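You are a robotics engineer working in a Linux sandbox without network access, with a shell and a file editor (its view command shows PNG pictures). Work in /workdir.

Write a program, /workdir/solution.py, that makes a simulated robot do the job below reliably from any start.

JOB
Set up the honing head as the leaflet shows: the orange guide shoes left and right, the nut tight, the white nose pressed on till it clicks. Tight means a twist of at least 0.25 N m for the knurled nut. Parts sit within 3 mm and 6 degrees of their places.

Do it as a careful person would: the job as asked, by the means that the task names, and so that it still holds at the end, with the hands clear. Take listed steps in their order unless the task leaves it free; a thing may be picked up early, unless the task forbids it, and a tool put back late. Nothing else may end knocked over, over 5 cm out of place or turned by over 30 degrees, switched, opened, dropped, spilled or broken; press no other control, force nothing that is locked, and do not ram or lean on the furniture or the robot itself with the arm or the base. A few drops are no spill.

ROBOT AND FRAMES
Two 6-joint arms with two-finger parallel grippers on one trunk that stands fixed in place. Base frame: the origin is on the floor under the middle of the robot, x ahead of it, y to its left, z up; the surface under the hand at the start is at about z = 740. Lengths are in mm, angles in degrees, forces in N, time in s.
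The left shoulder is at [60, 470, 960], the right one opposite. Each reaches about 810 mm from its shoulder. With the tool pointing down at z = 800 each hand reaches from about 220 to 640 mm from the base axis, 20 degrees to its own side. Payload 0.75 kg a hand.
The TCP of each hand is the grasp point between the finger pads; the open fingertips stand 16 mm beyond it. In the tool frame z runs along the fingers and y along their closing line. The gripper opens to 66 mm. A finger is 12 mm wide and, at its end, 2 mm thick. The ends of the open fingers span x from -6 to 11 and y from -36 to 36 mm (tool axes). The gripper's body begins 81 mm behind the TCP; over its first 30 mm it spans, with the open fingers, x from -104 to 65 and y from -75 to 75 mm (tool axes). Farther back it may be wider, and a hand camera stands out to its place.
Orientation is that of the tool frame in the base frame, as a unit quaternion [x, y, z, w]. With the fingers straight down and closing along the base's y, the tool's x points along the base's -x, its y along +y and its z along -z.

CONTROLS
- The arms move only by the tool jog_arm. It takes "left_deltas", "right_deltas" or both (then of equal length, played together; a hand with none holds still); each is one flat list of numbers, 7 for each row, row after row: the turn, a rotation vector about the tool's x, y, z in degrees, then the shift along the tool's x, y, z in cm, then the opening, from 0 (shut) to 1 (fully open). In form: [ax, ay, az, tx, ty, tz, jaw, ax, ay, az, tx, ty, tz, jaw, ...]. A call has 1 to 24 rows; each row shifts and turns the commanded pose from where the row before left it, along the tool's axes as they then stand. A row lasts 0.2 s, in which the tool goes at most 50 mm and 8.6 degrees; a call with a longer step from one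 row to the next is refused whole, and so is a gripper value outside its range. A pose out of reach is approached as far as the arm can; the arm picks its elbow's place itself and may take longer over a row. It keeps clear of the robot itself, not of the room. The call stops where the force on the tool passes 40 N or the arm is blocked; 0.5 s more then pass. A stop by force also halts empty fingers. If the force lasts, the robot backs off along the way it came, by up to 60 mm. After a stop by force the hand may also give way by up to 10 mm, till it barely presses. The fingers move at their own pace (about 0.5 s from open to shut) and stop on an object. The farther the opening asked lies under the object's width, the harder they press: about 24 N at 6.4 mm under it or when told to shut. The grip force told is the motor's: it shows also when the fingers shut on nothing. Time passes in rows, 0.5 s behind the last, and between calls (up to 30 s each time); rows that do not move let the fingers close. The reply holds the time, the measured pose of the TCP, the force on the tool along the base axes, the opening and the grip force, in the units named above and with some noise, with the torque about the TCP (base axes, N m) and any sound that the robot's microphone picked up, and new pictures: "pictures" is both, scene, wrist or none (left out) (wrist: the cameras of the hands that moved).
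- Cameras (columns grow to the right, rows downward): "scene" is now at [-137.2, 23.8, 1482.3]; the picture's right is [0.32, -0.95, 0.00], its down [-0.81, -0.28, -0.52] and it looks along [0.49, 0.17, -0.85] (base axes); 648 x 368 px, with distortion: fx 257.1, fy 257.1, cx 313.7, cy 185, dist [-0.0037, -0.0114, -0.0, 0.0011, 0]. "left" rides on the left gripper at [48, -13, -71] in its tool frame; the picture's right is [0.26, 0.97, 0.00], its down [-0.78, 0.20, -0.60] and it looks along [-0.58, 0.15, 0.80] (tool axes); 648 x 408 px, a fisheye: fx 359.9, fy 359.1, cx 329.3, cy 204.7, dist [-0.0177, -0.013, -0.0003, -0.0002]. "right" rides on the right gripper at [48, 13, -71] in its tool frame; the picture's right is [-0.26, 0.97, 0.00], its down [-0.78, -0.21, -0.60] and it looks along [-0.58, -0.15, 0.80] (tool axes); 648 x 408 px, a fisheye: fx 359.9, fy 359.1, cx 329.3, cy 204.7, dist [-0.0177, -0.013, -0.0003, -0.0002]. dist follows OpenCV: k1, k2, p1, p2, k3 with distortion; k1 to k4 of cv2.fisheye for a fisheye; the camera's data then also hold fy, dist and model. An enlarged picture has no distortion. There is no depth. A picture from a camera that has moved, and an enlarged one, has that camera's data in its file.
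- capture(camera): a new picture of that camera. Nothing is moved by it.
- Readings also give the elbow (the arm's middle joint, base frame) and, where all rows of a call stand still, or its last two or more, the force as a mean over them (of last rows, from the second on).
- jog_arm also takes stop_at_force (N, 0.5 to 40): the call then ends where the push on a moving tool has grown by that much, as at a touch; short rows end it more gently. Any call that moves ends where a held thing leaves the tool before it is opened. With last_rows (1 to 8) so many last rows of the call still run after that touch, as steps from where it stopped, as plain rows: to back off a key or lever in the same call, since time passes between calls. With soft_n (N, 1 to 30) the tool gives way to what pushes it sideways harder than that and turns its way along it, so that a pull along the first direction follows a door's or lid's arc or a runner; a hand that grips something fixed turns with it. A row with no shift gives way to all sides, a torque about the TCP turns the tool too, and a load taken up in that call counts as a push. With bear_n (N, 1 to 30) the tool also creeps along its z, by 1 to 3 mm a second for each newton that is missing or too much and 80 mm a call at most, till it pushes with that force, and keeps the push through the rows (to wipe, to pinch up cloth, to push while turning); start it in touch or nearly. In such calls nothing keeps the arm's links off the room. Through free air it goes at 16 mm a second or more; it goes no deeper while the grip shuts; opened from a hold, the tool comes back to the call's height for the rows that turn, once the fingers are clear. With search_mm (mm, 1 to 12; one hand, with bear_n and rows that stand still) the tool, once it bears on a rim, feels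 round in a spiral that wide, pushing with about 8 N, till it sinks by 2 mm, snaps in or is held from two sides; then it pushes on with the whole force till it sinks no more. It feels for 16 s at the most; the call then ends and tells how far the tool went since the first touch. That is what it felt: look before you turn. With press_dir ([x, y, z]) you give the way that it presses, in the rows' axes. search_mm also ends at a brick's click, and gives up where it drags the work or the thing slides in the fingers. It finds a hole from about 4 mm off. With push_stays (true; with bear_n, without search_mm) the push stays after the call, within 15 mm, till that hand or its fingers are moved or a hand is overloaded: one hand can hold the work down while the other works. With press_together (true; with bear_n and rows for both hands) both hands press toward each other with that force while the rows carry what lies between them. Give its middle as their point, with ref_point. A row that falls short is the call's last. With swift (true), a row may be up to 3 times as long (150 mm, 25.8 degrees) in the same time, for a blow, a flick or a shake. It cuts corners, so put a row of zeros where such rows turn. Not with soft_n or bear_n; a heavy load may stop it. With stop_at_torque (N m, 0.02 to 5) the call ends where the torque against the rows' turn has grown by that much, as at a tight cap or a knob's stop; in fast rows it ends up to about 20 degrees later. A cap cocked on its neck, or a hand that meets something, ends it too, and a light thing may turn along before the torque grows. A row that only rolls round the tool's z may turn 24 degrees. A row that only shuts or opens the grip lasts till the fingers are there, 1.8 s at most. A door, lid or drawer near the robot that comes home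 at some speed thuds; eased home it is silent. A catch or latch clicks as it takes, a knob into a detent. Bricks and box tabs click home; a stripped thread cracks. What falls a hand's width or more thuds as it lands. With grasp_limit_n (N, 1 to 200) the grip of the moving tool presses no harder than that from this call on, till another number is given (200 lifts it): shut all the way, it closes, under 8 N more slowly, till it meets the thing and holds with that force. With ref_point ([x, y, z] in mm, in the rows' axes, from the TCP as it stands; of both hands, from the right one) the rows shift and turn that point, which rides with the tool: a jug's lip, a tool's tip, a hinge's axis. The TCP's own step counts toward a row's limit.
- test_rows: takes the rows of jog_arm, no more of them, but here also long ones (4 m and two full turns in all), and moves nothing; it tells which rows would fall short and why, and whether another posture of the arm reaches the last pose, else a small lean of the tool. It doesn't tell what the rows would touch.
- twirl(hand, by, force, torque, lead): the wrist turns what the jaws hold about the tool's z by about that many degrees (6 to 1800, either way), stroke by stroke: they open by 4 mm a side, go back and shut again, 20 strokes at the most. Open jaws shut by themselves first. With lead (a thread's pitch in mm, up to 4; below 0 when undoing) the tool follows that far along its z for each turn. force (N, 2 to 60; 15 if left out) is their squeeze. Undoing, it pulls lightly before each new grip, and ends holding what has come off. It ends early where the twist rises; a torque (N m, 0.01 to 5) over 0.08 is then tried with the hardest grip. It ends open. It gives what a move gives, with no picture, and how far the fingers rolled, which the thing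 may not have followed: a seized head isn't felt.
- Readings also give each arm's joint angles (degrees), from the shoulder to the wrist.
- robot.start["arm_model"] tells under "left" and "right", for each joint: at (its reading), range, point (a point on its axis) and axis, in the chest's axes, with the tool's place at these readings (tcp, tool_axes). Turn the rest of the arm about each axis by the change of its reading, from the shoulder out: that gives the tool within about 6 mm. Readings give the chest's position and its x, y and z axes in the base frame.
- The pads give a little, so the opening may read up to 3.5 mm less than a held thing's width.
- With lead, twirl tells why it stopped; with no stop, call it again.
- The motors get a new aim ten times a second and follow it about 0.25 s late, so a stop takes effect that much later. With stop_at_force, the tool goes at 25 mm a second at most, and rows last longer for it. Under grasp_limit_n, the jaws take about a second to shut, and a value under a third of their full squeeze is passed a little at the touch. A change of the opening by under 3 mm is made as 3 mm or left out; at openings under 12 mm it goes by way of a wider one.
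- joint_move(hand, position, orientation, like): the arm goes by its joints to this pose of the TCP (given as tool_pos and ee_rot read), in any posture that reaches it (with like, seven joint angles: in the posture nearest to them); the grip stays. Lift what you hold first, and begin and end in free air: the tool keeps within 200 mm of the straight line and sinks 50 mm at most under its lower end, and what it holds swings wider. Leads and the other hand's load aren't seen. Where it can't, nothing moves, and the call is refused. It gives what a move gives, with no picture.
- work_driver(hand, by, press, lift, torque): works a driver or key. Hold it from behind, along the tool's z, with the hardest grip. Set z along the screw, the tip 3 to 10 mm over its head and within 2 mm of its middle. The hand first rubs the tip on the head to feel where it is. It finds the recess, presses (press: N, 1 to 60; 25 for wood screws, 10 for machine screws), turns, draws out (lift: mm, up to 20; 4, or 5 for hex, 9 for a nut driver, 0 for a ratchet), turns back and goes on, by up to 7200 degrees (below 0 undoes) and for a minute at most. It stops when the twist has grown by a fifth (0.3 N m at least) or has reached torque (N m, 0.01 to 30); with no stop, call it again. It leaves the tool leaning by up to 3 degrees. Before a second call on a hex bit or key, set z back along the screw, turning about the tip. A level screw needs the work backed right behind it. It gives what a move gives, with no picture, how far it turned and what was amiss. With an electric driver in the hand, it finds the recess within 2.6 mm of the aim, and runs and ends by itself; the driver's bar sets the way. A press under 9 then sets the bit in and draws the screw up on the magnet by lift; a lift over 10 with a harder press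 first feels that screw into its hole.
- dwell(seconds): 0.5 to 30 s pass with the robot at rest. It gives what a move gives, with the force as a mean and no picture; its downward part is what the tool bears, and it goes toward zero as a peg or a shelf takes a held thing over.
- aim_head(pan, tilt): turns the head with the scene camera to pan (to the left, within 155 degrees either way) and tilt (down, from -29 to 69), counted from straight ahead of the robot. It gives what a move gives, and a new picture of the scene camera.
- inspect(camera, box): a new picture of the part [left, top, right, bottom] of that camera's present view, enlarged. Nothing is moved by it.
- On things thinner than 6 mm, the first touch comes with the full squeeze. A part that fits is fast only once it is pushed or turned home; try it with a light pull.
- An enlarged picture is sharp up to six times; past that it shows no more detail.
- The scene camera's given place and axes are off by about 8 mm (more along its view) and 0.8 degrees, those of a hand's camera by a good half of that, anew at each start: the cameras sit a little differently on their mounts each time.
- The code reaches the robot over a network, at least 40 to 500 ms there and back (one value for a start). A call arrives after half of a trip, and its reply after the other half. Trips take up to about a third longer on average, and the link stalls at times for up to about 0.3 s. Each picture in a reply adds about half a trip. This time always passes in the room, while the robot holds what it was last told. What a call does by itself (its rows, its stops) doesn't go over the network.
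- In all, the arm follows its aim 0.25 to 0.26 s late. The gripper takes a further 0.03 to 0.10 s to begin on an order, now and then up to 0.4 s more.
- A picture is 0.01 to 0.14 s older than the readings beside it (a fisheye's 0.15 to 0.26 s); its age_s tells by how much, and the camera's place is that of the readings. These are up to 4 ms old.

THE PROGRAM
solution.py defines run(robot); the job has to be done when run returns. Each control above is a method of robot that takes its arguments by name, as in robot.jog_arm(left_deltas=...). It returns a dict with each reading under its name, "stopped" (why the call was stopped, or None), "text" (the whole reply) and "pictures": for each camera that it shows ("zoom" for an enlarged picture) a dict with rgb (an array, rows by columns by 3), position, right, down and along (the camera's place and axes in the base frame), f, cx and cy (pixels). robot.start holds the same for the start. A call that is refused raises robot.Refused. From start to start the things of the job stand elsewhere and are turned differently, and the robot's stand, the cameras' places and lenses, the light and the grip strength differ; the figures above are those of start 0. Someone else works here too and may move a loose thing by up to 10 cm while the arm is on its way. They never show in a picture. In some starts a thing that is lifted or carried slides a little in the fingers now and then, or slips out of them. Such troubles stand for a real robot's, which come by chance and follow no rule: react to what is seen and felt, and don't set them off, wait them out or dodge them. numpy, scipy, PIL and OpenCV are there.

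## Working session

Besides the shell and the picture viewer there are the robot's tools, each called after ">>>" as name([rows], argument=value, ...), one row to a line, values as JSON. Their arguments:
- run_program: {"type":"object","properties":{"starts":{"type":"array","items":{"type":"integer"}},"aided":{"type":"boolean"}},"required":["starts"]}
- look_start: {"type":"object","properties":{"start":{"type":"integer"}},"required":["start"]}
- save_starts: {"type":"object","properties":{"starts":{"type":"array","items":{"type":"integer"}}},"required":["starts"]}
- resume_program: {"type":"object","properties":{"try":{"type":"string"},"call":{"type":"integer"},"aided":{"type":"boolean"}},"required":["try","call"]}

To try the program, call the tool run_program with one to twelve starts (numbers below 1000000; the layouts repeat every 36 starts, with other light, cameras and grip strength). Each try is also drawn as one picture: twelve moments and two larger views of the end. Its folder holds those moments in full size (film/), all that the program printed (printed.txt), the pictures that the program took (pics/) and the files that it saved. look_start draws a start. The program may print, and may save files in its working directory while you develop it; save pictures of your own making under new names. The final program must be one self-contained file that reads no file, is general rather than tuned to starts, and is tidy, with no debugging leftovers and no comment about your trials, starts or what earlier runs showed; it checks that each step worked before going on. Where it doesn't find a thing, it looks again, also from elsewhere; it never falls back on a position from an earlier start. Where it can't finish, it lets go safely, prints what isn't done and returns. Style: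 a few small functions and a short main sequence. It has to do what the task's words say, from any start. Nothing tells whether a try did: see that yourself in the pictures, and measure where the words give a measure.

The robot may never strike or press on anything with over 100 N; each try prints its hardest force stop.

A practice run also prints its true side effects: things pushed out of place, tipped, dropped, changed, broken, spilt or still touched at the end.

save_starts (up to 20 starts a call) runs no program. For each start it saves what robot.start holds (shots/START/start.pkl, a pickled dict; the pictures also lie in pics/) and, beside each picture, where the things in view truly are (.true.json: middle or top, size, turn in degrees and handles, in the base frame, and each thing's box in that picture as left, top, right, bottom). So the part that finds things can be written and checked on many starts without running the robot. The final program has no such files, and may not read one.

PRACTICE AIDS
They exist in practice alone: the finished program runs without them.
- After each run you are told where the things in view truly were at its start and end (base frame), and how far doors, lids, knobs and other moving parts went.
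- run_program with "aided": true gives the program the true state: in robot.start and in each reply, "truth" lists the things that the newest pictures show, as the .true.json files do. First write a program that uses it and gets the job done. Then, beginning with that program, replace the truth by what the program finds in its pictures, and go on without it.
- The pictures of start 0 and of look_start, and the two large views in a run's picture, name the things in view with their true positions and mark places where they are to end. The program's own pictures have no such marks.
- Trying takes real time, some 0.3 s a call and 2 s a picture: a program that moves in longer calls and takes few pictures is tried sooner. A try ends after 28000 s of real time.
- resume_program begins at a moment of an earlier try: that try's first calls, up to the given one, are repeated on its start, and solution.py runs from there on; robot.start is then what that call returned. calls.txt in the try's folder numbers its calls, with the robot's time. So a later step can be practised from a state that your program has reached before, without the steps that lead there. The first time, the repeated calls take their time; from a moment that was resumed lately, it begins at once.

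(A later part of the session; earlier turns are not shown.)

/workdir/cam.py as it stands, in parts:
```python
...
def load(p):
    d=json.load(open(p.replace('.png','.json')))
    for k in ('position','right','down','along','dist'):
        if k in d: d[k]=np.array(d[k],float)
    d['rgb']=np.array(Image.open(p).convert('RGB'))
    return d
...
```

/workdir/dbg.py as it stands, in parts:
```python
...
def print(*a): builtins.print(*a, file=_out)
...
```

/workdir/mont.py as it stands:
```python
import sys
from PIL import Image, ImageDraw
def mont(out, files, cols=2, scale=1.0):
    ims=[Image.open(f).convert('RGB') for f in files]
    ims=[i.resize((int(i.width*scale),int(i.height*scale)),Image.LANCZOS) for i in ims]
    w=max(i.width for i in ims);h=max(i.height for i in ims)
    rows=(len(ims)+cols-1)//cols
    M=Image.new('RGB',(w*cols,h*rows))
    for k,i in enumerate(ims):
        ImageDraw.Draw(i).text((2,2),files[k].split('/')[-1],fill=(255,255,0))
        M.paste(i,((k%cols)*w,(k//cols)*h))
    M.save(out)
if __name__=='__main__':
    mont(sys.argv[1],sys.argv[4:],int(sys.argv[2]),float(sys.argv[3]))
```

```bash
cd /workdir; n=$(grep -n "FORCED drop of red" runs/029_start13/log.txt | cut -d: -f1); sed -n "$n,\$p" runs/029_start13/log.txt | grep -v "^    [lr] #" | cut -c1-200 | head -90
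```

```text
FORCED drop of red ring #1079 at [463. 313. 782.]
At the red ring: forced.
>find #1086 red ring [462.7  313.5  783.91]
<scan #1090 [[461.0, 316.0], [359.0, -17.0], [468.0, -89.0]] 1s
<changes #1090 [[459.0, 315.0]] 0s
<spot #1093 S254 place [459. 315. 740.] sure 1.11 at [463. 312. 747.] lean 0 17s
<find #1093 True [462.7  312.28 747.22] lean 0 18s
>pick #1093 red ring left part [462.7 312.3 747.2] lean 0 hand [462.7 312.3 746.7] az -70 t 30 low g30 e20
  L255 RED s=0.84 r=25 d=[0.97 1.58 0.08] w=[0.13 0.11 0.  ] 0.4s
  L256 RED s=0.83 r=6 d=[ 0.07 -0.74 -0.39] w=[-0.12 -0.08  0.  ] 0.3s
  settle l True calls 0 #1100 miss [-0.09 -0.61 -1.5 ] [-0.2 -0.1 -0.1] q [  12.   29.  117.   57.   28. -105.]
  lower l True calls 5 #1105 miss [-0.95  0.14 -0.61] [-0.3  0.3  0.4] push 2.61
  L257 RED s=0.84 r=4 d=[-0.49 -0.25 -0.57] w=[ 0.06  0.02 -0.  ] 0.3s
  settle l True calls 1 #1107 miss [ 0.1  -0.46 -0.84] [-0.3 -0.2  0.6] q [  12.   30.  117.   58.   28. -107.]
  L258 RED s=0.85 r=5 d=[-0.21  0.5   0.27] w=[-0.14 -0.24 -0.  ] 0.3s
<pick #1110 w 56.8 F 32.6 held [ 0.07 -0.08  5.08] [ 0.67  0.11 -0.56] 2s
>thread #1110 red ring
  L259 HEAD s=0.77 r=6 d=[0.8  0.29 0.68] w=[ 0.11  0.35 -0.04] 0.4s
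  L260 RED s=0.86 r=5 d=[-0.13  0.11 -0.07] w=[0.1  0.03 0.  ] 0.3s
  L261 HEAD s=0.69 r=5 d=[-0.14 -0.1   0.37] w=[-0.03  0.07  0.02] 0.5s
  L262 RED s=0.89 r=5 d=[0.69 1.52 0.25] w=[-0.67  0.47 -0.  ] 0.2s
<watch #1117 [ 1.11  2.29 44.23] [-0.19  0.15] 2s
  lower l True calls 7 #1125 miss [0.07 0.05 0.48] [-1.5 -0.8  0.6] push -1.59
  L263 HEAD s=0.83 r=5 d=[-0.47  0.07 -0.13] w=[-0.03 -0.17  0.08] 0.4s
  L264 RED s=0.86 r=5 d=[ 0.2  -0.26 -0.53] w=[ 0.17 -0.06 -0.  ] 0.3s
  L265 HEAD s=0.68 r=5 d=[0.   0.01 0.15] w=[-0.01  0.   -0.01] 0.5s
  L266 RED s=0.89 r=5 d=[-0.07  0.77  0.38] w=[-0.6   0.32  0.02] 0.2s
<watch #1127 [ 1.05 -0.19  6.36] [1.87 0.12] 2s
  settle l True calls 0 #1127 miss [-1.12  0.32 -0.33] [-1.4 -1.1  0.9] q [42. 44. 58. -2. 49.  4.]
  lower l True calls 3 #1130 miss [ 0.64 -0.22  1.98] [-1.2 -0.9  0.8] push -0.45
  settle l False calls 8 #1138 miss [ 0.6  -0.42  2.87] [-1.2 -0.8  0.7] q [42. 44. 59. -2. 47.  5.]
  lower l True calls 4 #1142 miss [-0.53  0.59  0.46] [-0.5 -0.2  0.8] push 1.3
  L267 HEAD s=0.76 r=5 d=[-0.05  0.24 -0.23] w=[-0.02 -0.11 -0.03] 0.4s
  L268 RED s=0.28 r=5 d=[-1.08  0.81 -3.86] w=[1.57 2.27 0.01] 0.3s
  L269 RED s=0.28 r=14 d=[ 0.05 -0.14 -0.05] w=[5.85 1.65 1.48] 0.3s
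  L270 RED s=0.25 r=14 d=[ 1.45 -0.66  1.51] w=[ 1.39 -1.52  0.41] 0.3s
  L271 RED s=0.37 r=14 d=[-4.8   2.62 10.14] w=[3.45 3.9  0.02] 0.3s
  L272 RED s=0.86 r=14 d=[-0.44  0.22 -0.52] w=[1.35 2.99 0.22] 0.3s
  L273 RED s=0.51 r=14 d=[ 0.99 -0.12 -3.71] w=[-4.19 -3.93  0.27] 0.2s
  L274 HEAD s=0.66 r=5 d=[-0.07 -0.03  0.3 ] w=[-0.02 -0.   -0.02] 0.5s
  L275 RED s=0.89 r=5 d=[-0.36  0.37  0.12] w=[-0.56  0.12  0.14] 0.2s
<watch #1144 [-0.31  0.41 -5.75] [15.41  5.6 ] 3s
  lower l True calls 0 #1145 miss [ 1.78 -1.21  0.97] [-0.5  0.1 -0.3] push -2.84
  L276 HEAD s=0.78 r=5 d=[0.7  0.   0.74] w=[0.1  0.19 0.08] 0.4s
  L277 RED s=0.86 r=5 d=[ 0.47 -0.29 -0.16] w=[0.16 0.09 0.  ] 0.3s
  L278 HEAD s=0.66 r=5 d=[ 0.06  0.06 -0.14] w=[-0.03 -0.   -0.04] 0.5s
  L279 RED s=0.89 r=5 d=[-0.25  0.7   0.19] w=[-0.58  0.52  0.  ] 0.2s
<watch #1147 [-1.34  0.96  5.42] [ 0.39 -0.19] 2s
  settle l True calls 1 #1148 miss [ 1.41  0.15 -1.25] [ 0.2  0.9 -0.2] q [42. 35. 81. -6. 17.  8.]
  lower l True calls 1 #1149 miss [-0.7  -1.75 -0.31] [0.3 0.4 0.1] push 1.1
  settle l True calls 5 #1154 miss [ 0.06 -0.12 -1.28] [0.2 0.2 0.1] q [42. 36. 80. -4. 18.  6.]
  lower l False calls 5 #1159 miss [-0.86  0.76 -3.08] [1.2 1.7 0.3] push 5.74
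  L280 HEAD s=0.75 r=5 d=[-0.02 -0.05 -0.33] w=[-0.07  0.04  0.15] 0.4s
  L281 RED s=0.45 r=5 d=[-2.75  1.08  2.86] w=[ 2.64  5.23 -0.02] 0.3s
  L282 RED s=0.24 r=14 d=[-1.85  0.99 -9.79] w=[ 0.45  2.56 -0.66] 0.4s
  L283 RED s=0.26 r=14 d=[-1.68  0.24  1.31] w=[-1.76  2.73 -0.78] 0.3s
  L284 RED s=0.43 r=14 d=[-3.07 -0.68  2.61] w=[ 1.78  5.95 -0.07] 0.3s
  L285 RED s=0.84 r=14 d=[ 0.02  0.03 -0.51] w=[-1.77 -1.05  0.1 ] 0.2s
  L286 RED s=0.48 r=14 d=[-1.38 -2.56 -6.81] w=[-2.03 -2.13  0.03] 0.3s
  L287 HEAD s=0.67 r=5 d=[-0.11 -0.    0.17] w=[-0.05  0.03  0.02] 0.5s
  L288 RED s=0.87 r=5 d=[-0.45  0.32 -0.28] w=[0.31 1.69 0.11] 0.2s
<watch #1161 [ 0.73 -0.42 -2.27] [9.04 3.43] 3s
  lower l True calls 0 #1162 miss [ 0.6  -1.46  5.74] [-2.4 -0.9 -1.2] push -5.6
  L289 HEAD s=0.74 r=5 d=[1.18 1.07 2.59] w=[0.2  0.08 0.13] 0.4s
  L290 RED s=0.83 r=5 d=[ 0.63 -0.34 -0.05] w=[1.3  1.44 0.04] 0.3s
  L291 HEAD s=0.66 r=5 d=[-0.03  0.01  0.06] w=[-0.03 -0.01  0.01] 0.6s
  L292 RED s=0.89 r=5 d=[ 2.14 -0.16  0.29] w=[1.2  3.11 0.14] 0.2s
<watch #1164 [ 1.3  -0.08 -0.66] [6.81 1.33] 2s
  settle l True calls 5 #1169 miss [-0.74 -0.33 -0.26] [-4.3 -3.4 -2.3] q [ 43.  34.  89. -67.   4.  68.]
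  lower l True calls 4 #1173 miss [-0.86 -0.72  1.69] [-4.  -3.1 -2. ] push 4.96
  settle l True calls 6 #1179 miss [-0.66  0.61  0.49] [-4.6 -4.4 -2.1] q [ 43.  34.  88. -53.   4.  55.]
  lower l False calls 16 #1195 miss [-0.89  0.5  -5.62] [-4.  -3.2 -1.8] push 0.31
  L293 HEAD s=0.75 r=5 d=[-0.62 -2.02 -1.27] w=[-0.38  0.32 -0.15] 0.4s
  L294 RED s=0.78 r=5 d=[ 1.37 -1.74 -0.5 ] w=[ 0.45  0.07 -0.02] 0.3s
  L295 HEAD s=0.67 r=5 d=[ 0.02 -0.01  0.12] w=[ 0.1   0.06 -0.04] 0.6s
  L296 RED s=0.88 r=5 d=[-0.25  1.09 -0.12] w=[-0.74  0.62  0.09] 0.2s
<watch #1197 [3.23 0.09 1.03] [5.96 0.16] 2s
  lower l True calls 0 #1198 miss [-3.09  0.05  4.87] [-4.6 -2.8 -1.8] push -1.6
  L297 HEAD s=0.73 r=5 d=[-0.05 -0.27  0.12] w=[-0.12  0.01 -0.05] 0.4s
  L298 RED s=0.77 r=5 d=[ 0.64 -0.47 -0.18] w=[ 0.06 -0.11 -0.01] 0.2s
  L299 HEAD s=0.65 r=5 d=[0.08 0.01 0.05] w=[ 0.    0.04 -0.  ] 0.5s
  L300 RED s=0.88 r=5 d=[-0.28  0.86  0.1 ] w=[-0.74  0.5   0.08] 0.2s
<watch #1200 [4.25 0.34 1.71] [ 5.65 -0.02] 2s
  settle l True calls 4 #1204 miss [ 0.75 -0.25 -0.5 ] [-4.9 -3.7 -2.4] q [ 43.  33.  89. -65.   4.  67.]
  lower l True calls 2 #1206 miss [ 0.49  1.28 -0.33] [-3.7 -2.1 -2.1] push -2.06
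  settle l False calls 8 #1214 miss [-0.01  0.57  2.  ] [-3.  -1.6 -1.6] q [  43.   34.   91. -132.    4.  134.]
  lower l False calls 4 #1218 miss [-0.39  2.13 -3.54] [-2.4 -1.9 -2. ] push 6.29
  L301 HEAD s=0.71 r=5 d=[-1.6   0.1  -1.99] w=[ 0.8  -0.09 -0.19] 0.4s
  L302 RED s=0.76 r=5 d=[ 0.61 -0.42 -0.19] w=[ 0.17 -0.02 -0.01] 0.3s
  L303 HEAD s=0.62 r=5 d=[ 0.29 -0.06 -0.21] w=[ 0.07  0.09 -0.08] 0.6s
```

```bash
cd /workdir && n=$(grep -n "FORCED drop of nut" runs/029_start11/log.txt | cut -d: -f1); sed -n "$n,\$p" runs/029_start11/log.txt | grep -v "^    [lr] #" | cut -c1-200 | head -50; echo; n=$(grep -n "FORCED drop of spring" runs/029_start10/log.txt | cut -d: -f1); sed -n "$n,\$p" runs/029_start10/log.txt | grep -v "^    [lr] #" | cut -c1-200 | head -90
```

```text
FORCED drop of nut #1108 at [556.  59. 924.]
At the nut: forced.
  L252 HEAD s=0.66 r=6 d=[ 0.05  1.3  -0.94] w=[-1.03 -0.36 -0.25] 0.7s
  L253 HEAD s=0.69 r=5 d=[0.13 0.72 0.26] w=[-0.19 -0.05  0.05] 0.7s
<height_over_seat #1118 nut None [0. 0. 0.] lean 0.0 2s
>find #1118 nut [555.66  59.02 923.47]
<scan #1124 [[698.0, -347.0], [443.0, -106.0]] 0s
<changes #1124 [[687.0, 70.0], [445.0, 30.0]] 0s
<spot #1126 S254 place [561.  61. 874.] sure 0.48 at [551.  67. 889.] lean 72 15s
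<spot #1130 S255 place [445.  30. 740.] sure 0.11 at [503.  17. 756.] lean 45 15s
<spot #1134 S256 place [687.  70. 740.] sure 0.04 at [681.   8. 769.] lean 47 14s
<spot #1140 S257 place [ 698. -347.  740.] sure 0.55 at [ 688. -350.  745.] lean 13 14s
<spot #1145 S258 place [556.  59. 740.] sure 0.24 at [536. 105. 746.] lean 9 11s
<spot #1149 S259 place [561.  61. 874.] sure 0.00 at [620.  74. 894.] lean 30 13s
<spot #1154 S260 place [445.  30. 740.] sure 0.00 at [504.  29. 763.] lean 61 15s
<spot #1159 S261 place [ 698. -347.  740.] sure 0.56 at [ 687. -292.  758.] lean 58 15s
<spot #1164 S262 place [556.  59. 740.] sure 0.35 at [612.  22. 764.] lean 89 13s
<find #1164 True [ 686.72 -292.01  757.73] lean 58 126s
>pick #1164 nut right part [ 686.7 -292.   757.7] lean 58 hand [ 687.8 -292.5  757. ] az 8 t 31 up g35 e16
  L263 NUT s=0.36 r=25 d=[ -0.32 -23.88  -2.44] w=[-0.76  4.54 -4.23] 0.3s
At the nut: the nut isn't where it was.
>find #1176 nut [ 686.72 -292.01  757.73]
<scan #1183 [[698.0, -347.0], [443.0, -106.0]] 0s
<changes #1183 [[687.0, 70.0], [445.0, 30.0]] 0s
<spot #1186 S264 place [687.  70. 740.] sure 0.00 at [715.   4. 761.] lean 72 16s
<spot #1190 S265 place [445.  30. 740.] sure 0.11 at [504.  19. 754.] lean 46 16s
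<spot #1195 S266 place [ 698. -347.  740.] sure 0.61 at [ 685. -312.  767.] lean 77 15s
<spot #1199 S267 place [ 687. -292.  740.] sure 0.57 at [ 697. -317.  745.] lean 14 15s
<spot #1204 S268 place [445.  30. 740.] sure 0.13 at [520.  22. 748.] lean 34 15s
<spot #1209 S269 place [ 698. -347.  740.] sure 0.89 at [ 706. -343.  742.] lean 13 15s
<find #1209 True [ 706.21 -343.39  741.52] lean 13 95s
>pick #1209 nut right part [ 706.2 -343.4  741.5] lean 13 hand [ 706.4 -343.7  740.9] az 13 t 33 low g30 e13
  L270 NUT s=0.40 r=25 d=[-3.75 24.91 17.96] w=[-4.25 -5.82  0.55] 0.3s
At the nut: the nut isn't where it was.
>find #1217 nut [ 706.21 -343.39  741.52]
<scan #1221 [[707.0, -345.0], [443.0, -106.0]] 0s
<changes #1221 [[686.0, 70.0], [445.0, 30.0]] 0s
<spot #1224 S271 place [686.  70. 740.] sure 0.07 at [713.  -1. 757.] lean 100 14s
<spot #1228 S272 place [445.  30. 740.] sure 0.03 at [502.  33. 765.] lean 60 15s
<spot #1233 S273 place [ 706. -343.  740.] sure 0.51 at [ 699. -301.  752.] lean 99 15s
<spot #1238 S274 place [445.  30. 740.] sure 0.14 at [501.  21. 758.] lean 45 15s
<spot #1243 S275 place [ 706. -343.  740.] sure 0.57 at [ 695. -353.  742.] lean 14 15s
<find #1243 True [ 694.8  -353.48  741.92] lean 14 76s
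>pick #1243 nut right part [ 694.8 -353.5  741.9] lean 14 hand [ 694.9 -353.8  741.4] az 1 t 33 low g30 e15
  L276 NUT s=0.35 r=25 d=[ 3.46 28.04 22.49] w=[ 0.09 -3.28  0.73] 0.3s
At the nut: the nut isn't where it was.
>find #1251 nut [ 694.8  -353.48  741.92]
<scan #1255 [[695.0, -355.0], [443.0, -106.0]] 0s
<changes #1255 [[688.0, 70.0], [445.0, 30.0]] 0s
<spot #1258 S277 place [688.  70. 740.] sure 0.08 at [707.  13. 766.] lean 102 16s

FORCED drop of spring #854 at [421. 118. 796.]
At the spring: forced.
>find #861 spring [420.93 118.06 795.29]
<scan #865 [[446.0, 284.0], [416.0, -87.0], [331.0, -112.0]] 1s
<changes #865 [[619.0, 249.0], [395.0, 125.0]] 0s
<spot #871 S187 place [395. 125. 740.] sure 0.67 at [396. 131. 754.] lean 92 16s
  L188 HOLDER s=0.86 r=12 d=[-2.55 -4.04  0.1 ] w=[-0.29 -0.07 -0.74] 0.2s
<spot #879 S189 place [619. 249. 740.] sure 0.27 at [601. 284. 774.] lean 46 13s
<spot #886 S190 place [421. 118. 740.] sure 0.65 at [398. 135. 755.] lean 91 14s
<spot #893 S191 place [395. 125. 740.] sure 0.65 at [400. 134. 750.] lean 90 14s
  L192 HOLDER s=0.84 r=11 d=[ 2.03  3.66 -0.79] w=[0.3  0.27 0.46] 0.2s
<spot #898 S193 place [619. 249. 740.] sure 0.26 at [600. 245. 770.] lean 33 11s
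<spot #905 S194 place [421. 118. 740.] sure 0.68 at [397. 130. 754.] lean 89 14s
<find #905 True [397.49 129.92 754.18] lean 89 84s
>pick #905 spring left part [397.3 130.  754.1] lean 91 hand [397.9 129.7 753.5] az -31 t 46 low g45 e10
  L195 SPRING s=0.52 r=25 d=[-5.11  5.91  5.92] w=[ 1.76 -1.62 -0.06] 0.3s
  L196 SPRING s=0.52 r=6 d=[ 0.98 -1.09 -4.23] w=[ 7.4  -3.19 -0.3 ] 0.2s
  settle l True calls 0 #915 miss [-0.24 -0.67  1.67] [-0.1 -0.1  0. ] q [  50.   32.  122. -125.   26.  135.]
  lower l True calls 3 #918 miss [-0.47  0.31 -0.57] [-0.1  0.4  0.5] push 3.38
  L197 SPRING s=0.48 r=4 d=[ 0.81 -1.17 -2.17] w=[-2.74  0.9   0.08] 0.2s
At the spring: the spring isn't where it was.
>find #923 spring [393.18 134.83 755.83]
<scan #927 [[446.0, 284.0], [416.0, -87.0], [332.0, -112.0]] 1s
<changes #927 [[618.0, 249.0], [395.0, 125.0]] 0s
<spot #930 S198 place [395. 125. 740.] sure 0.62 at [398. 132. 753.] lean 91 14s
  L199 HOLDER s=0.86 r=10 d=[-3.21 -3.02 -0.4 ] w=[-0.22 -0.16 -0.36] 0.2s
<spot #935 S200 place [618. 249. 740.] sure 0.27 at [603. 275. 763.] lean 50 12s
<spot #942 S201 place [395. 125. 740.] sure 0.65 at [400. 136. 755.] lean 89 15s
  L202 HOLDER s=0.87 r=10 d=[ 1.96  3.3  -0.6 ] w=[0.13 0.12 0.13] 0.2s
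<spot #950 S203 place [618. 249. 740.] sure 0.29 at [593. 272. 764.] lean 16 12s
<find #950 True [399.86 135.99 754.86] lean 89 54s
>pick #950 spring left part [399.7 136.1 754.8] lean 91 hand [400.2 135.8 754.2] az -31 t 46 low g45 e10
  L204 SPRING s=0.51 r=25 d=[ 5.73 -5.8  -3.46] w=[-1.69 -1.23 -1.07] 0.3s
  L205 SPRING s=0.43 r=6 d=[-0.53 -0.71 -0.16] w=[-0.09  0.54  0.75] 0.3s
At the spring: the spring isn't where it was.
>find #960 spring [405.39 130.28 751.37]
<scan #964 [[446.0, 284.0], [416.0, -87.0], [331.0, -112.0]] 1s
<changes #964 [[618.0, 249.0], [395.0, 125.0]] 0s
<spot #968 S206 place [395. 125. 740.] sure 0.62 at [399. 132. 755.] lean 89 15s
  L207 HOLDER s=0.88 r=10 d=[-1.69 -3.16  0.38] w=[-0.16 -0.14 -0.1 ] 0.2s
<spot #976 S208 place [618. 249. 740.] sure 0.23 at [600. 279. 772.] lean 41 15s
<spot #980 S209 place [395. 125. 740.] sure 0.65 at [401. 133. 753.] lean 92 17s
  L210 HOLDER s=0.87 r=12 d=[ 1.39  4.49 -0.63] w=[-0.2   0.15  0.06] 0.2s
<spot #985 S211 place [618. 249. 740.] sure 0.28 at [592. 274. 759.] lean 5 13s
<find #985 True [401.05 133.25 752.9 ] lean 88 62s
>pick #985 spring left part [400.9 133.3 752.9] lean 92 hand [401.4 133.  752.3] az -31 t 47 low g45 e9
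  L212 SPRING s=0.52 r=25 d=[14.32 -9.07 -6.58] w=[ 1.72 -1.88  0.26] 0.3s
  L213 SPRING s=0.42 r=6 d=[ 0.62 -2.82  3.86] w=[-0.06 -0.81 -1.26] 0.3s
At the spring: the spring isn't where it was.
>find #995 spring [415.18 124.27 746.29]
<scan #999 [[446.0, 284.0], [416.0, -87.0], [331.0, -112.0]] 1s
<changes #999 [[619.0, 249.0], [395.0, 125.0]] 0s
<spot #1005 S214 place [395. 125. 740.] sure 0.65 at [398. 131. 756.] lean 89 16s
  L215 HOLDER s=0.87 r=12 d=[-1.67 -4.42  0.56] w=[ 0.13 -0.17 -0.08] 0.2s
<spot #1013 S216 place [619. 249. 740.] sure 0.24 at [600. 276. 782.] lean 53 14s
<spot #1017 S217 place [395. 125. 740.] sure 0.66 at [401. 133. 755.] lean 91 16s
  L218 HOLDER s=0.89 r=10 d=[ 1.37  2.81 -0.36] w=[0.29 0.2  0.14] 0.2s
<spot #1022 S219 place [619. 249. 740.] sure 0.29 at [593. 273. 767.] lean 13 12s
<find #1022 True [400.41 133.43 754.84] lean 89 59s
>pick #1022 spring left part [400.4 133.4 754.8] lean 89 hand [402.  133.2 755. ] az -10 t 37 up g55 e12
  L220 SPRING s=0.49 r=25 d=[  1.82   1.19 -11.23] w=[ 0.41 -3.14 -0.38] 0.3s
  L221 SPRING s=0.46 r=6 d=[-1.31 -1.48  0.24] w=[ 3.91  0.61 -0.81] 0.2s
At the spring: the spring isn't where it was.
>find #1035 spring [402.24 134.62 743.61]
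<scan #1042 [[446.0, 284.0], [416.0, -87.0], [331.0, -112.0]] 1s
<changes #1042 [[618.0, 249.0], [395.0, 125.0]] 0s
<spot #1045 S222 place [395. 125. 740.] sure 0.63 at [399. 131. 756.] lean 91 16s
  L223 HOLDER s=0.88 r=10 d=[-1.6  -2.6   0.69] w=[-0.2  -0.16 -0.14] 0.2s
<spot #1053 S224 place [618. 249. 740.] sure 0.27 at [599. 274. 763.] lean 53 14s
<spot #1057 S225 place [395. 125. 740.] sure 0.65 at [401. 132. 753.] lean 89 15s
  L226 HOLDER s=0.89 r=10 d=[ 1.99  2.4  -0.75] w=[0.24 0.13 0.11] 0.2s
<spot #1062 S227 place [618. 249. 740.] sure 0.31 at [590. 271. 763.] lean 21 12s
<find #1062 True [401.05 132.33 752.69] lean 89 58s
>pick #1062 spring left part [400.9 132.4 752.7] lean 91 hand [401.4 132.1 752.1] az -31 t 46 low g45 e10
  L228 SPRING s=0.51 r=25 d=[-2.87 -0.04  2.65] w=[-0.1   2.96  0.67] 0.3s
  L229 SPRING s=0.55 r=6 d=[ 1.06 -1.12 -0.19] w=[-1.33 -1.62 -0.76] 0.2s
  settle l True calls 2 #1071 miss [-0.75 -0.92 -0.12] [-0.4 -0.6 -1. ] q [  45.   32.  122. -152.   20.  165.]
  lower l True calls 3 #1074 miss [0.01 0.17 0.23] [-0.2 -0.3 -0.7] push 3.95
  L230 SPRING s=0.53 r=4 d=[-0.29 -0.64 -0.76] w=[ 1.57 -0.91 -0.23] 0.2s
  settle l True calls 0 #1075 miss [-0.56  0.14 -0.81] [ 1.5 -1.1 -0.8] q [  45.   34.  122. -154.   22.  167.]
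  L231 SPRING s=0.54 r=5 d=[-0.31 -0.04 -0.19] w=[ 0.28 -0.22  0.26] 0.2s
  L232 SPRING s=0.38 r=14 d=[ 7.11 -2.31  0.93] w=[-0.32 -1.01 -1.23] 0.3s
  L233 SPRING s=0.40 r=14 d=[ 8.02 -3.04 -3.13] w=[ 0.28 -0.72 -0.9 ] 0.2s
  L234 SPRING s=0.54 r=14 d=[-0.29 -0.05 -0.2 ] w=[ 0.33 -0.27  0.22] 0.2s
  L235 SPRING s=0.43 r=14 d=[-5.13  2.76 -2.6 ] w=[-0.47 -0.26  0.82] 0.2s
  L236 SPRING s=0.41 r=14 d=[  6.73  -0.36 -11.21] w=[ 0.81 -0.08  1.88] 0.2s
  L237 SPRING s=0.31 r=14 d=[10.06 -0.24  0.81] w=[ 1.03 -1.65 -1.07] 0.2s
  L238 SPRING s=0.29 r=14 d=[1.1  1.44 0.57] w=[ 0.85 -0.98 -0.84] 0.2s
  L239 SPRING s=0.34 r=14 d=[ 9.01 -2.02  2.39] w=[-0.84 -0.94  0.26] 0.2s
  L240 SPRING s=0.34 r=14 d=[-1.03  0.72  0.62] w=[-0.45 -0.39  0.79] 0.2s
```

```bash
cd /workdir && awk '/<watch #1127/,/<watch #1161/' runs/029_start13/log.txt | grep -v "  L2" | cut -c1-170; python3 mont.py v/m.png 3 0.8 runs/029_start13/L264a.jpg runs/029_start13/L272a.jpg runs/029_start13/L285a.jpg runs/029_start13/L266a.jpg runs/029_start13/L275a.jpg runs/029_start13/L288a.jpg
```

```text
<watch #1127 [ 1.05 -0.19  6.36] [1.87 0.12] 2s
  settle l True calls 0 #1127 miss [-1.12  0.32 -0.33] [-1.4 -1.1  0.9] q [42. 44. 58. -2. 49.  4.]
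    l #1128 at [555.7  63.3 884. ] cmd [ 2.1  2.9 -4.1] s [-0.7 -0.8  1.   0.9 -1.6 -0.5] F [6.9, -6.4, -0.9] -1.26 w 56.8 
    l #1129 at [556.1  63.  882. ] cmd [-2.  -2.  -5.9] s [ 0.3 -0.5  1.1 -0.4 -1.3  0.8] F [5.7, -5.3, -0.5] 0.1 w 56.8 
    l #1130 at [555.3  63.4 878.6] cmd [-0.2  0.  -1.8] s [ 0.3 -0.4  0.8 -0.6  0.4  0.9] F [8.8, -6.9, -0.7] -0.45 w 56.8 
  lower l True calls 3 #1130 miss [ 0.64 -0.22  1.98] [-1.2 -0.9  0.8] push -0.45
    l #1131 at [555.7  63.5 879.1] cmd [ 1.2 -3.3 -3.1] s [ 0.9  0.7 -1.1 -0.7  1.3  0.9] F [-7.3, 6.7, -1.7] -1.32 w 56.8 
    l #1132 at [556.4  62.7 880.8] cmd [-0.  -0.4  0.4] s [ 1.   0.7 -1.  -1.   1.2  1. ] F [-7.4, 7.8, -1.6] -1.5 w 56.8 
    l #1133 at [556.4  62.1 881.8] cmd [-0.3  0.2  1.5] s [ 0.8  0.5 -0.6  0.1  1.1  1. ] F [-8.1, 8.0, -1.1] -1.68 w 56.8 
    l #1134 at [556.5  62.1 883.8] cmd [-0.4  0.2  2.7] s [ 0.8  0.3  0.   0.2 -0.3  1. ] F [-7.6, 7.6, -1.9] -1.49 w 56.8 
    l #1135 at [556.4  62.  882.9] cmd [-1.5  1.6 -0.5] s [ 0.7 -0.4  1.3  0.1 -1.5  1. ] F [7.7, -6.5, -0.5] 0.11 w 56.8 
    l #1136 at [556.   62.  881.8] cmd [-0.2  0.6 -0.3] s [ 0.5 -0.5  1.1  0.3 -1.1  0.9] F [7.2, -5.7, 1.3] 0.13 w 56.8 
    l #1137 at [554.7  62.7 879. ] cmd [3.  3.9 0.4] s [-1.1 -0.6  0.8  1.   0.3 -1. ] F [7.2, -8.1, -1.1] -0.64 w 56.8 
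    l #1138 at [555.3  63.6 877.5] cmd [ 1.   0.3 -3.4] s [-1.  -0.3  0.8  1.2  0.2 -1. ] F [3.3, -4.1, -0.5] -0.31 w 56.8 
  settle l False calls 8 #1138 miss [ 0.6  -0.42  2.87] [-1.2 -0.8  0.7] q [42. 44. 59. -2. 47.  5.]
    l #1139 at [556.2  63.  876.7] cmd [ 0.1 -0.  -8.4] s [-0.9  0.3  1.2 -0.  -1.7 -0.9] F [3.2, -4.1, 3.0] 3.17 w 56.8 
    l #1140 at [556.7  62.4 875.8] cmd [-0.2  0.2 -3.1] s [-1.   0.4  1.2 -0.2 -1.1 -0.8] F [1.8, -2.1, 3.5] 3.12 w 56.8 
    l #1141 at [556.7  62.4 875. ] cmd [-1.3 -0.6 -0.9] s [-0.5  0.4  1.1 -1.1 -0.8 -0.2] F [3.4, -3.1, 3.8] 3.72 w 56.8 
    l #1142 at [556.4  62.6 872.6] cmd [-0.5  0.2 -0.2] s [-0.5  0.1  1.  -0.3  1.2 -0.1] F [5.8, -5.9, 1.6] 1.3 w 56.8 
  lower l True calls 4 #1142 miss [-0.53  0.59  0.46] [-0.5 -0.2  0.8] push 1.3
<watch #1144 [-0.31  0.41 -5.75] [15.41  5.6 ] 3s
    l #1145 at [554.9  64.  885.1] cmd [-7.2 -1.6 24.9] s [ 1. -1.  1. -1. -1.  1.] F [8.3, -7.4, -2.6] -2.84 w 56.8 
  lower l True calls 0 #1145 miss [ 1.78 -1.21  0.97] [-0.5  0.1 -0.3] push -2.84
<watch #1147 [-1.34  0.96  5.42] [ 0.39 -0.19] 2s
    l #1148 at [555.2  62.6 886.2] cmd [ 0.4 -0.3 -8.5] s [ 0.8  0.3  0.9 -1.7 -1.3  1.2] F [3.9, -3.2, -0.1] -0.08 w 56.8 
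  settle l True calls 1 #1148 miss [ 1.41  0.15 -1.25] [ 0.2  0.9 -0.2] q [42. 35. 81. -6. 17.  8.]
    l #1149 at [557.3  64.5 881.2] cmd [ 6.   2.6 -6.1] s [ 0.   1.  -0.4 -2.5 -1.1  1.2] F [-8.1, 4.8, 1.1] 1.1 w 56.8 
  lower l True calls 1 #1149 miss [-0.7  -1.75 -0.31] [0.3 0.4 0.1] push 1.1
    l #1150 at [558.5  64.4 881.7] cmd [-3.4 -3.8 -1.8] s [ 1.2  1.   0.1 -1.4 -1.2  1.6] F [-4.0, 5.3, 1.4] 1.18 w 56.8 
    l #1151 at [557.1  62.2 882. ] cmd [-0.4 -1.9  1.4] s [ 1.   1.  -0.4  1.2  0.9  0.8] F [-6.5, 7.0, 0.1] -0.08 w 56.8 
    l #1152 at [557.2  61.7 883. ] cmd [-0.3  0.1  2.7] s [ 0.9  0.7 -0.7  1.6  1.1  0.2] F [-3.6, 5.9, -0.2] -0.05 w 56.8 
    l #1153 at [555.4  62.1 881.6] cmd [-0.6  0.1  4.3] s [ 0.9  0.1 -0.8  1.4  0.7 -0.2] F [-2.2, 3.3, -2.1] -2.24 w 56.8 
    l #1154 at [556.6  62.9 882. ] cmd [ 4.8  4.9 -2.1] s [-0.9  0.4 -0.7  0.7 -0.7 -1.1] F [-2.4, 1.9, -1.4] -0.5 w 56.8 
  settle l True calls 5 #1154 miss [ 0.06 -0.12 -1.28] [0.2 0.2 0.1] q [42. 36. 80. -4. 18.  6.]
    l #1155 at [557.2  62.6 880.8] cmd [-3.   2.4 -7.8] s [-0.7  0.4  1.1 -1.6 -1.3  0.2] F [1.8, -2.7, 0.8] 0.98 w 56.8 
    l #1156 at [556.8  62.9 878.5] cmd [-0.4  1.2 -6.2] s [-1.   0.8  1.   0.9  0.4 -0.1] F [1.8, -1.6, 3.2] 3.5 w 56.8 
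    l #1157 at [556.8  62.8 878. ] cmd [ 0.6 -0.6 -2.6] s [-1.   1.1  0.4  1.6  0.7 -0.4] F [0.5, -0.7, 4.5] 4.0 w 56.8 
    l #1158 at [557.1  62.6 877.5] cmd [-0.1 -0.1 -1.9] s [-0.9  1.1  0.5  0.2  0.6  0.1] F [-2.1, 1.9, 3.9] 4.87 w 56.6 
    l #1159 at [557.5  62.  876.5] cmd [-0.8  1.  -3.3] s [-1.   1.   1.   0.7  1.2  0.2] F [-0.3, 0.2, 5.8] 5.74 w 56.8 
  lower l False calls 5 #1159 miss [-0.86  0.76 -3.08] [1.2 1.7 0.3] push 5.74
<watch #1161 [ 0.73 -0.42 -2.27] [9.04 3.43] 3s
```

View /workdir/v/m.png

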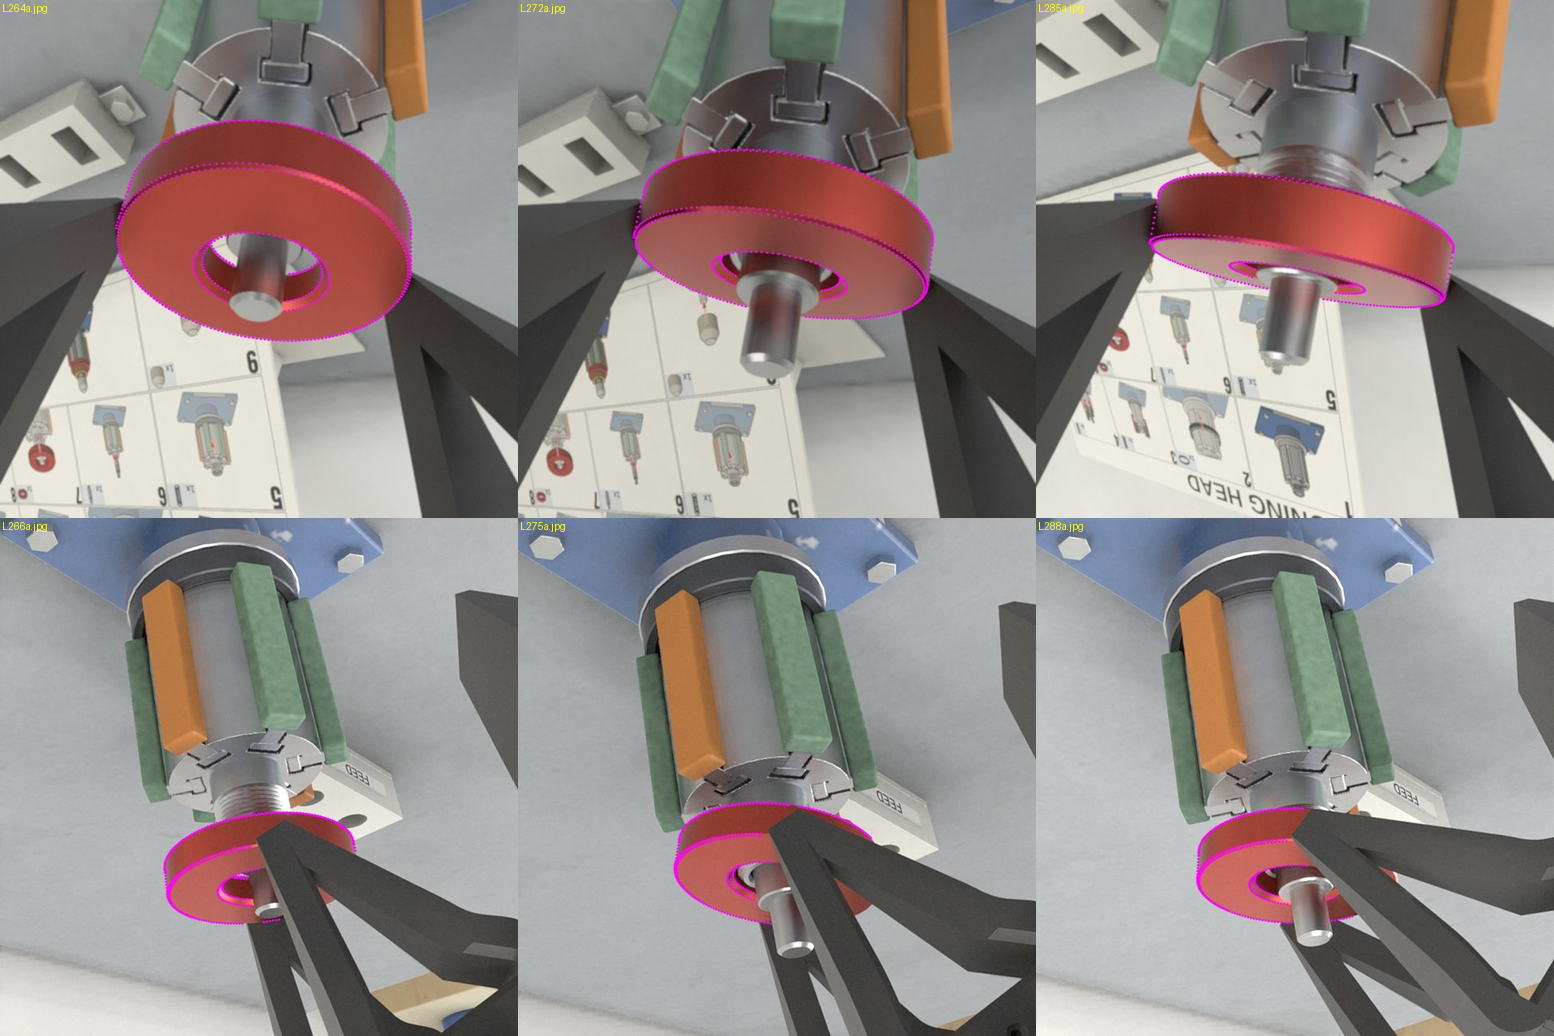

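```bash
cd /workdir && python3 mont.py v/m.png 4 0.7 runs/029_start11/L252a.jpg runs/029_start11/L253a.jpg runs/029_start11/S254.jpg runs/029_start11/S259.jpg runs/029_start11/S269.jpg runs/029_start10/S187.jpg runs/029_start10/L195a.jpg runs/029_start10/L196a.jpg runs/029_start10/L197a.jpg runs/029_start10/L205a.jpg runs/029_start10/L213a.jpg runs/029_start10/L231a.jpg
```

```text
(no output)
```

View /workdir/v/m.png

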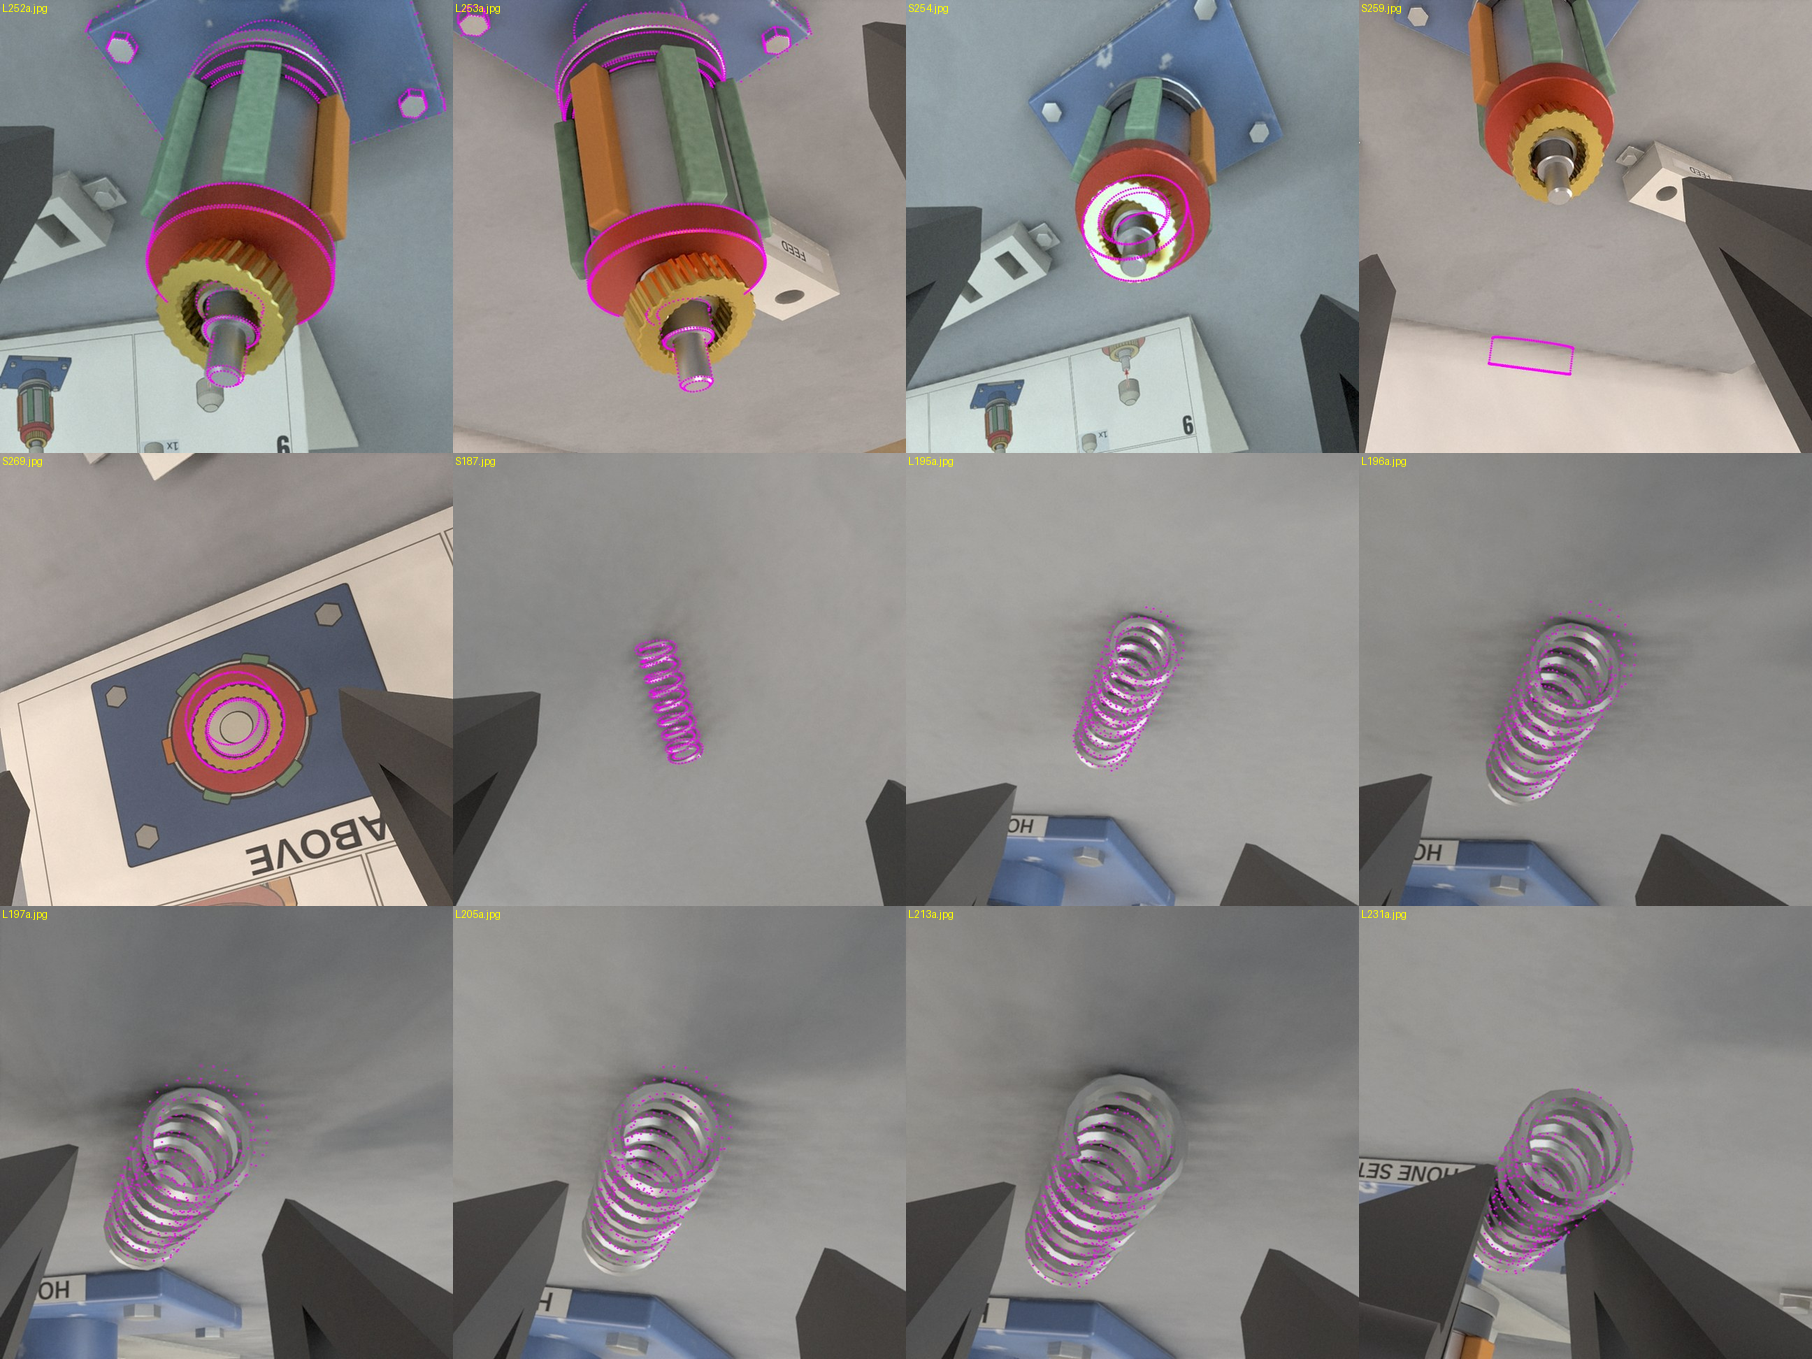

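```bash
cd /workdir && grep -h "<height_over_seat" runs/02[79]_start*/log.txt | grep -v None | sed 's/<height_over_seat #[0-9]* //' | awk '{n=$1; if ($2 ~ /^[a-z]/) {n=$1$2; h=$3} else h=$2; printf "%s %.1f %s\n", n, h, $NF}' | sort | awk '{a[$1]=a[$1]" "$2"/"$3} END {for (k in a) print k, a[k]}' | cut -c1-900; python3 -c "
import pickle; s=pickle.load(open('shots/0/start.pkl','rb')); print(s['arm_model']['left']['range'])"
```

```text
feedcone  0.5/2s 0.5/2s 0.5/2s 0.5/2s 0.5/2s 0.5/2s
nut  -0.0/1s -0.0/1s -0.1/1s -0.1/1s -0.3/1s -0.3/1s -0.4/1s 0.0/1s 0.1/1s 0.2/1s 0.3/1s 0.3/1s 0.4/1s 0.5/1s 0.6/1s 0.8/1s 0.9/1s 0.9/1s 1.0/1s 1.1/1s 1.1/1s 1.2/1s 1.5/1s 1.5/1s 1.6/1s 1.6/1s 1.7/1s 1.8/1s 1.9/1s 1.9/1s 2.1/1s 2.2/1s 2.3/1s 2.3/1s 2.6/1s 2.6/1s 2.7/1s 2.7/1s 2.8/1s 2.8/1s 2.9/1s 3.1/1s 3.3/1s 3.4/1s 3.4/1s 3.6/1s 3.6/1s 3.7/1s 3.7/1s 4.0/1s 4.0/1s 4.1/1s 4.1/1s 4.3/1s 4.4/2s 4.5/1s 4.5/1s 4.5/1s 4.9/1s 4.9/1s 4.9/1s 5.0/1s 5.3/1s 5.3/1s 5.4/1s 5.4/1s 5.4/1s 5.6/1s 5.6/1s 5.6/1s 5.7/1s 5.7/3s 5.9/2s 6.0/2s 6.1/3s
blackring  -0.9/4s -1.0/4s -1.0/4s -1.0/4s -1.0/4s -1.0/4s -1.1/4s -1.1/4s
nose  0.2/3s 0.3/3s 0.3/3s 0.3/3s 1.4/3s 1.5/2s 1.5/3s 1.5/3s
stone  -0.1/2s -0.1/2s -0.1/2s -0.2/2s -0.2/2s -0.2/2s -0.2/2s -0.3/2s -0.3/2s -0.3/2s -0.3/2s -0.3/2s -0.3/3s -0.4/2s -1.7/2s 0.1/2s 0.1/2s 0.1/2s 0.2/2s 0.2/2s 0.2/3s 0.2/3s 0.3/2s 0.9/2s 0.9/3s 1.4/3s
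guideshoe  -0.0/2s -0.1/2s -0.1/2s -0.1/2s -0.1/3s -0.2/2s 0.1/2s 0.1/3s 0.2/2s 0.2/2s 0.2/3s 0.2/3s 0.3/3s 1.0/3s
redring  -0.0/3s -0.1/3s -0.2/2s -0.2/3s -0.2/3s 0.3/2s
[[-175.0, 175.0], [-104.0, 70.0], [0.0, 0.0], [2.0, 178.0], [-175.0, 175.0], [-105.0, 126.0], [-175.0, 175.0]]
```

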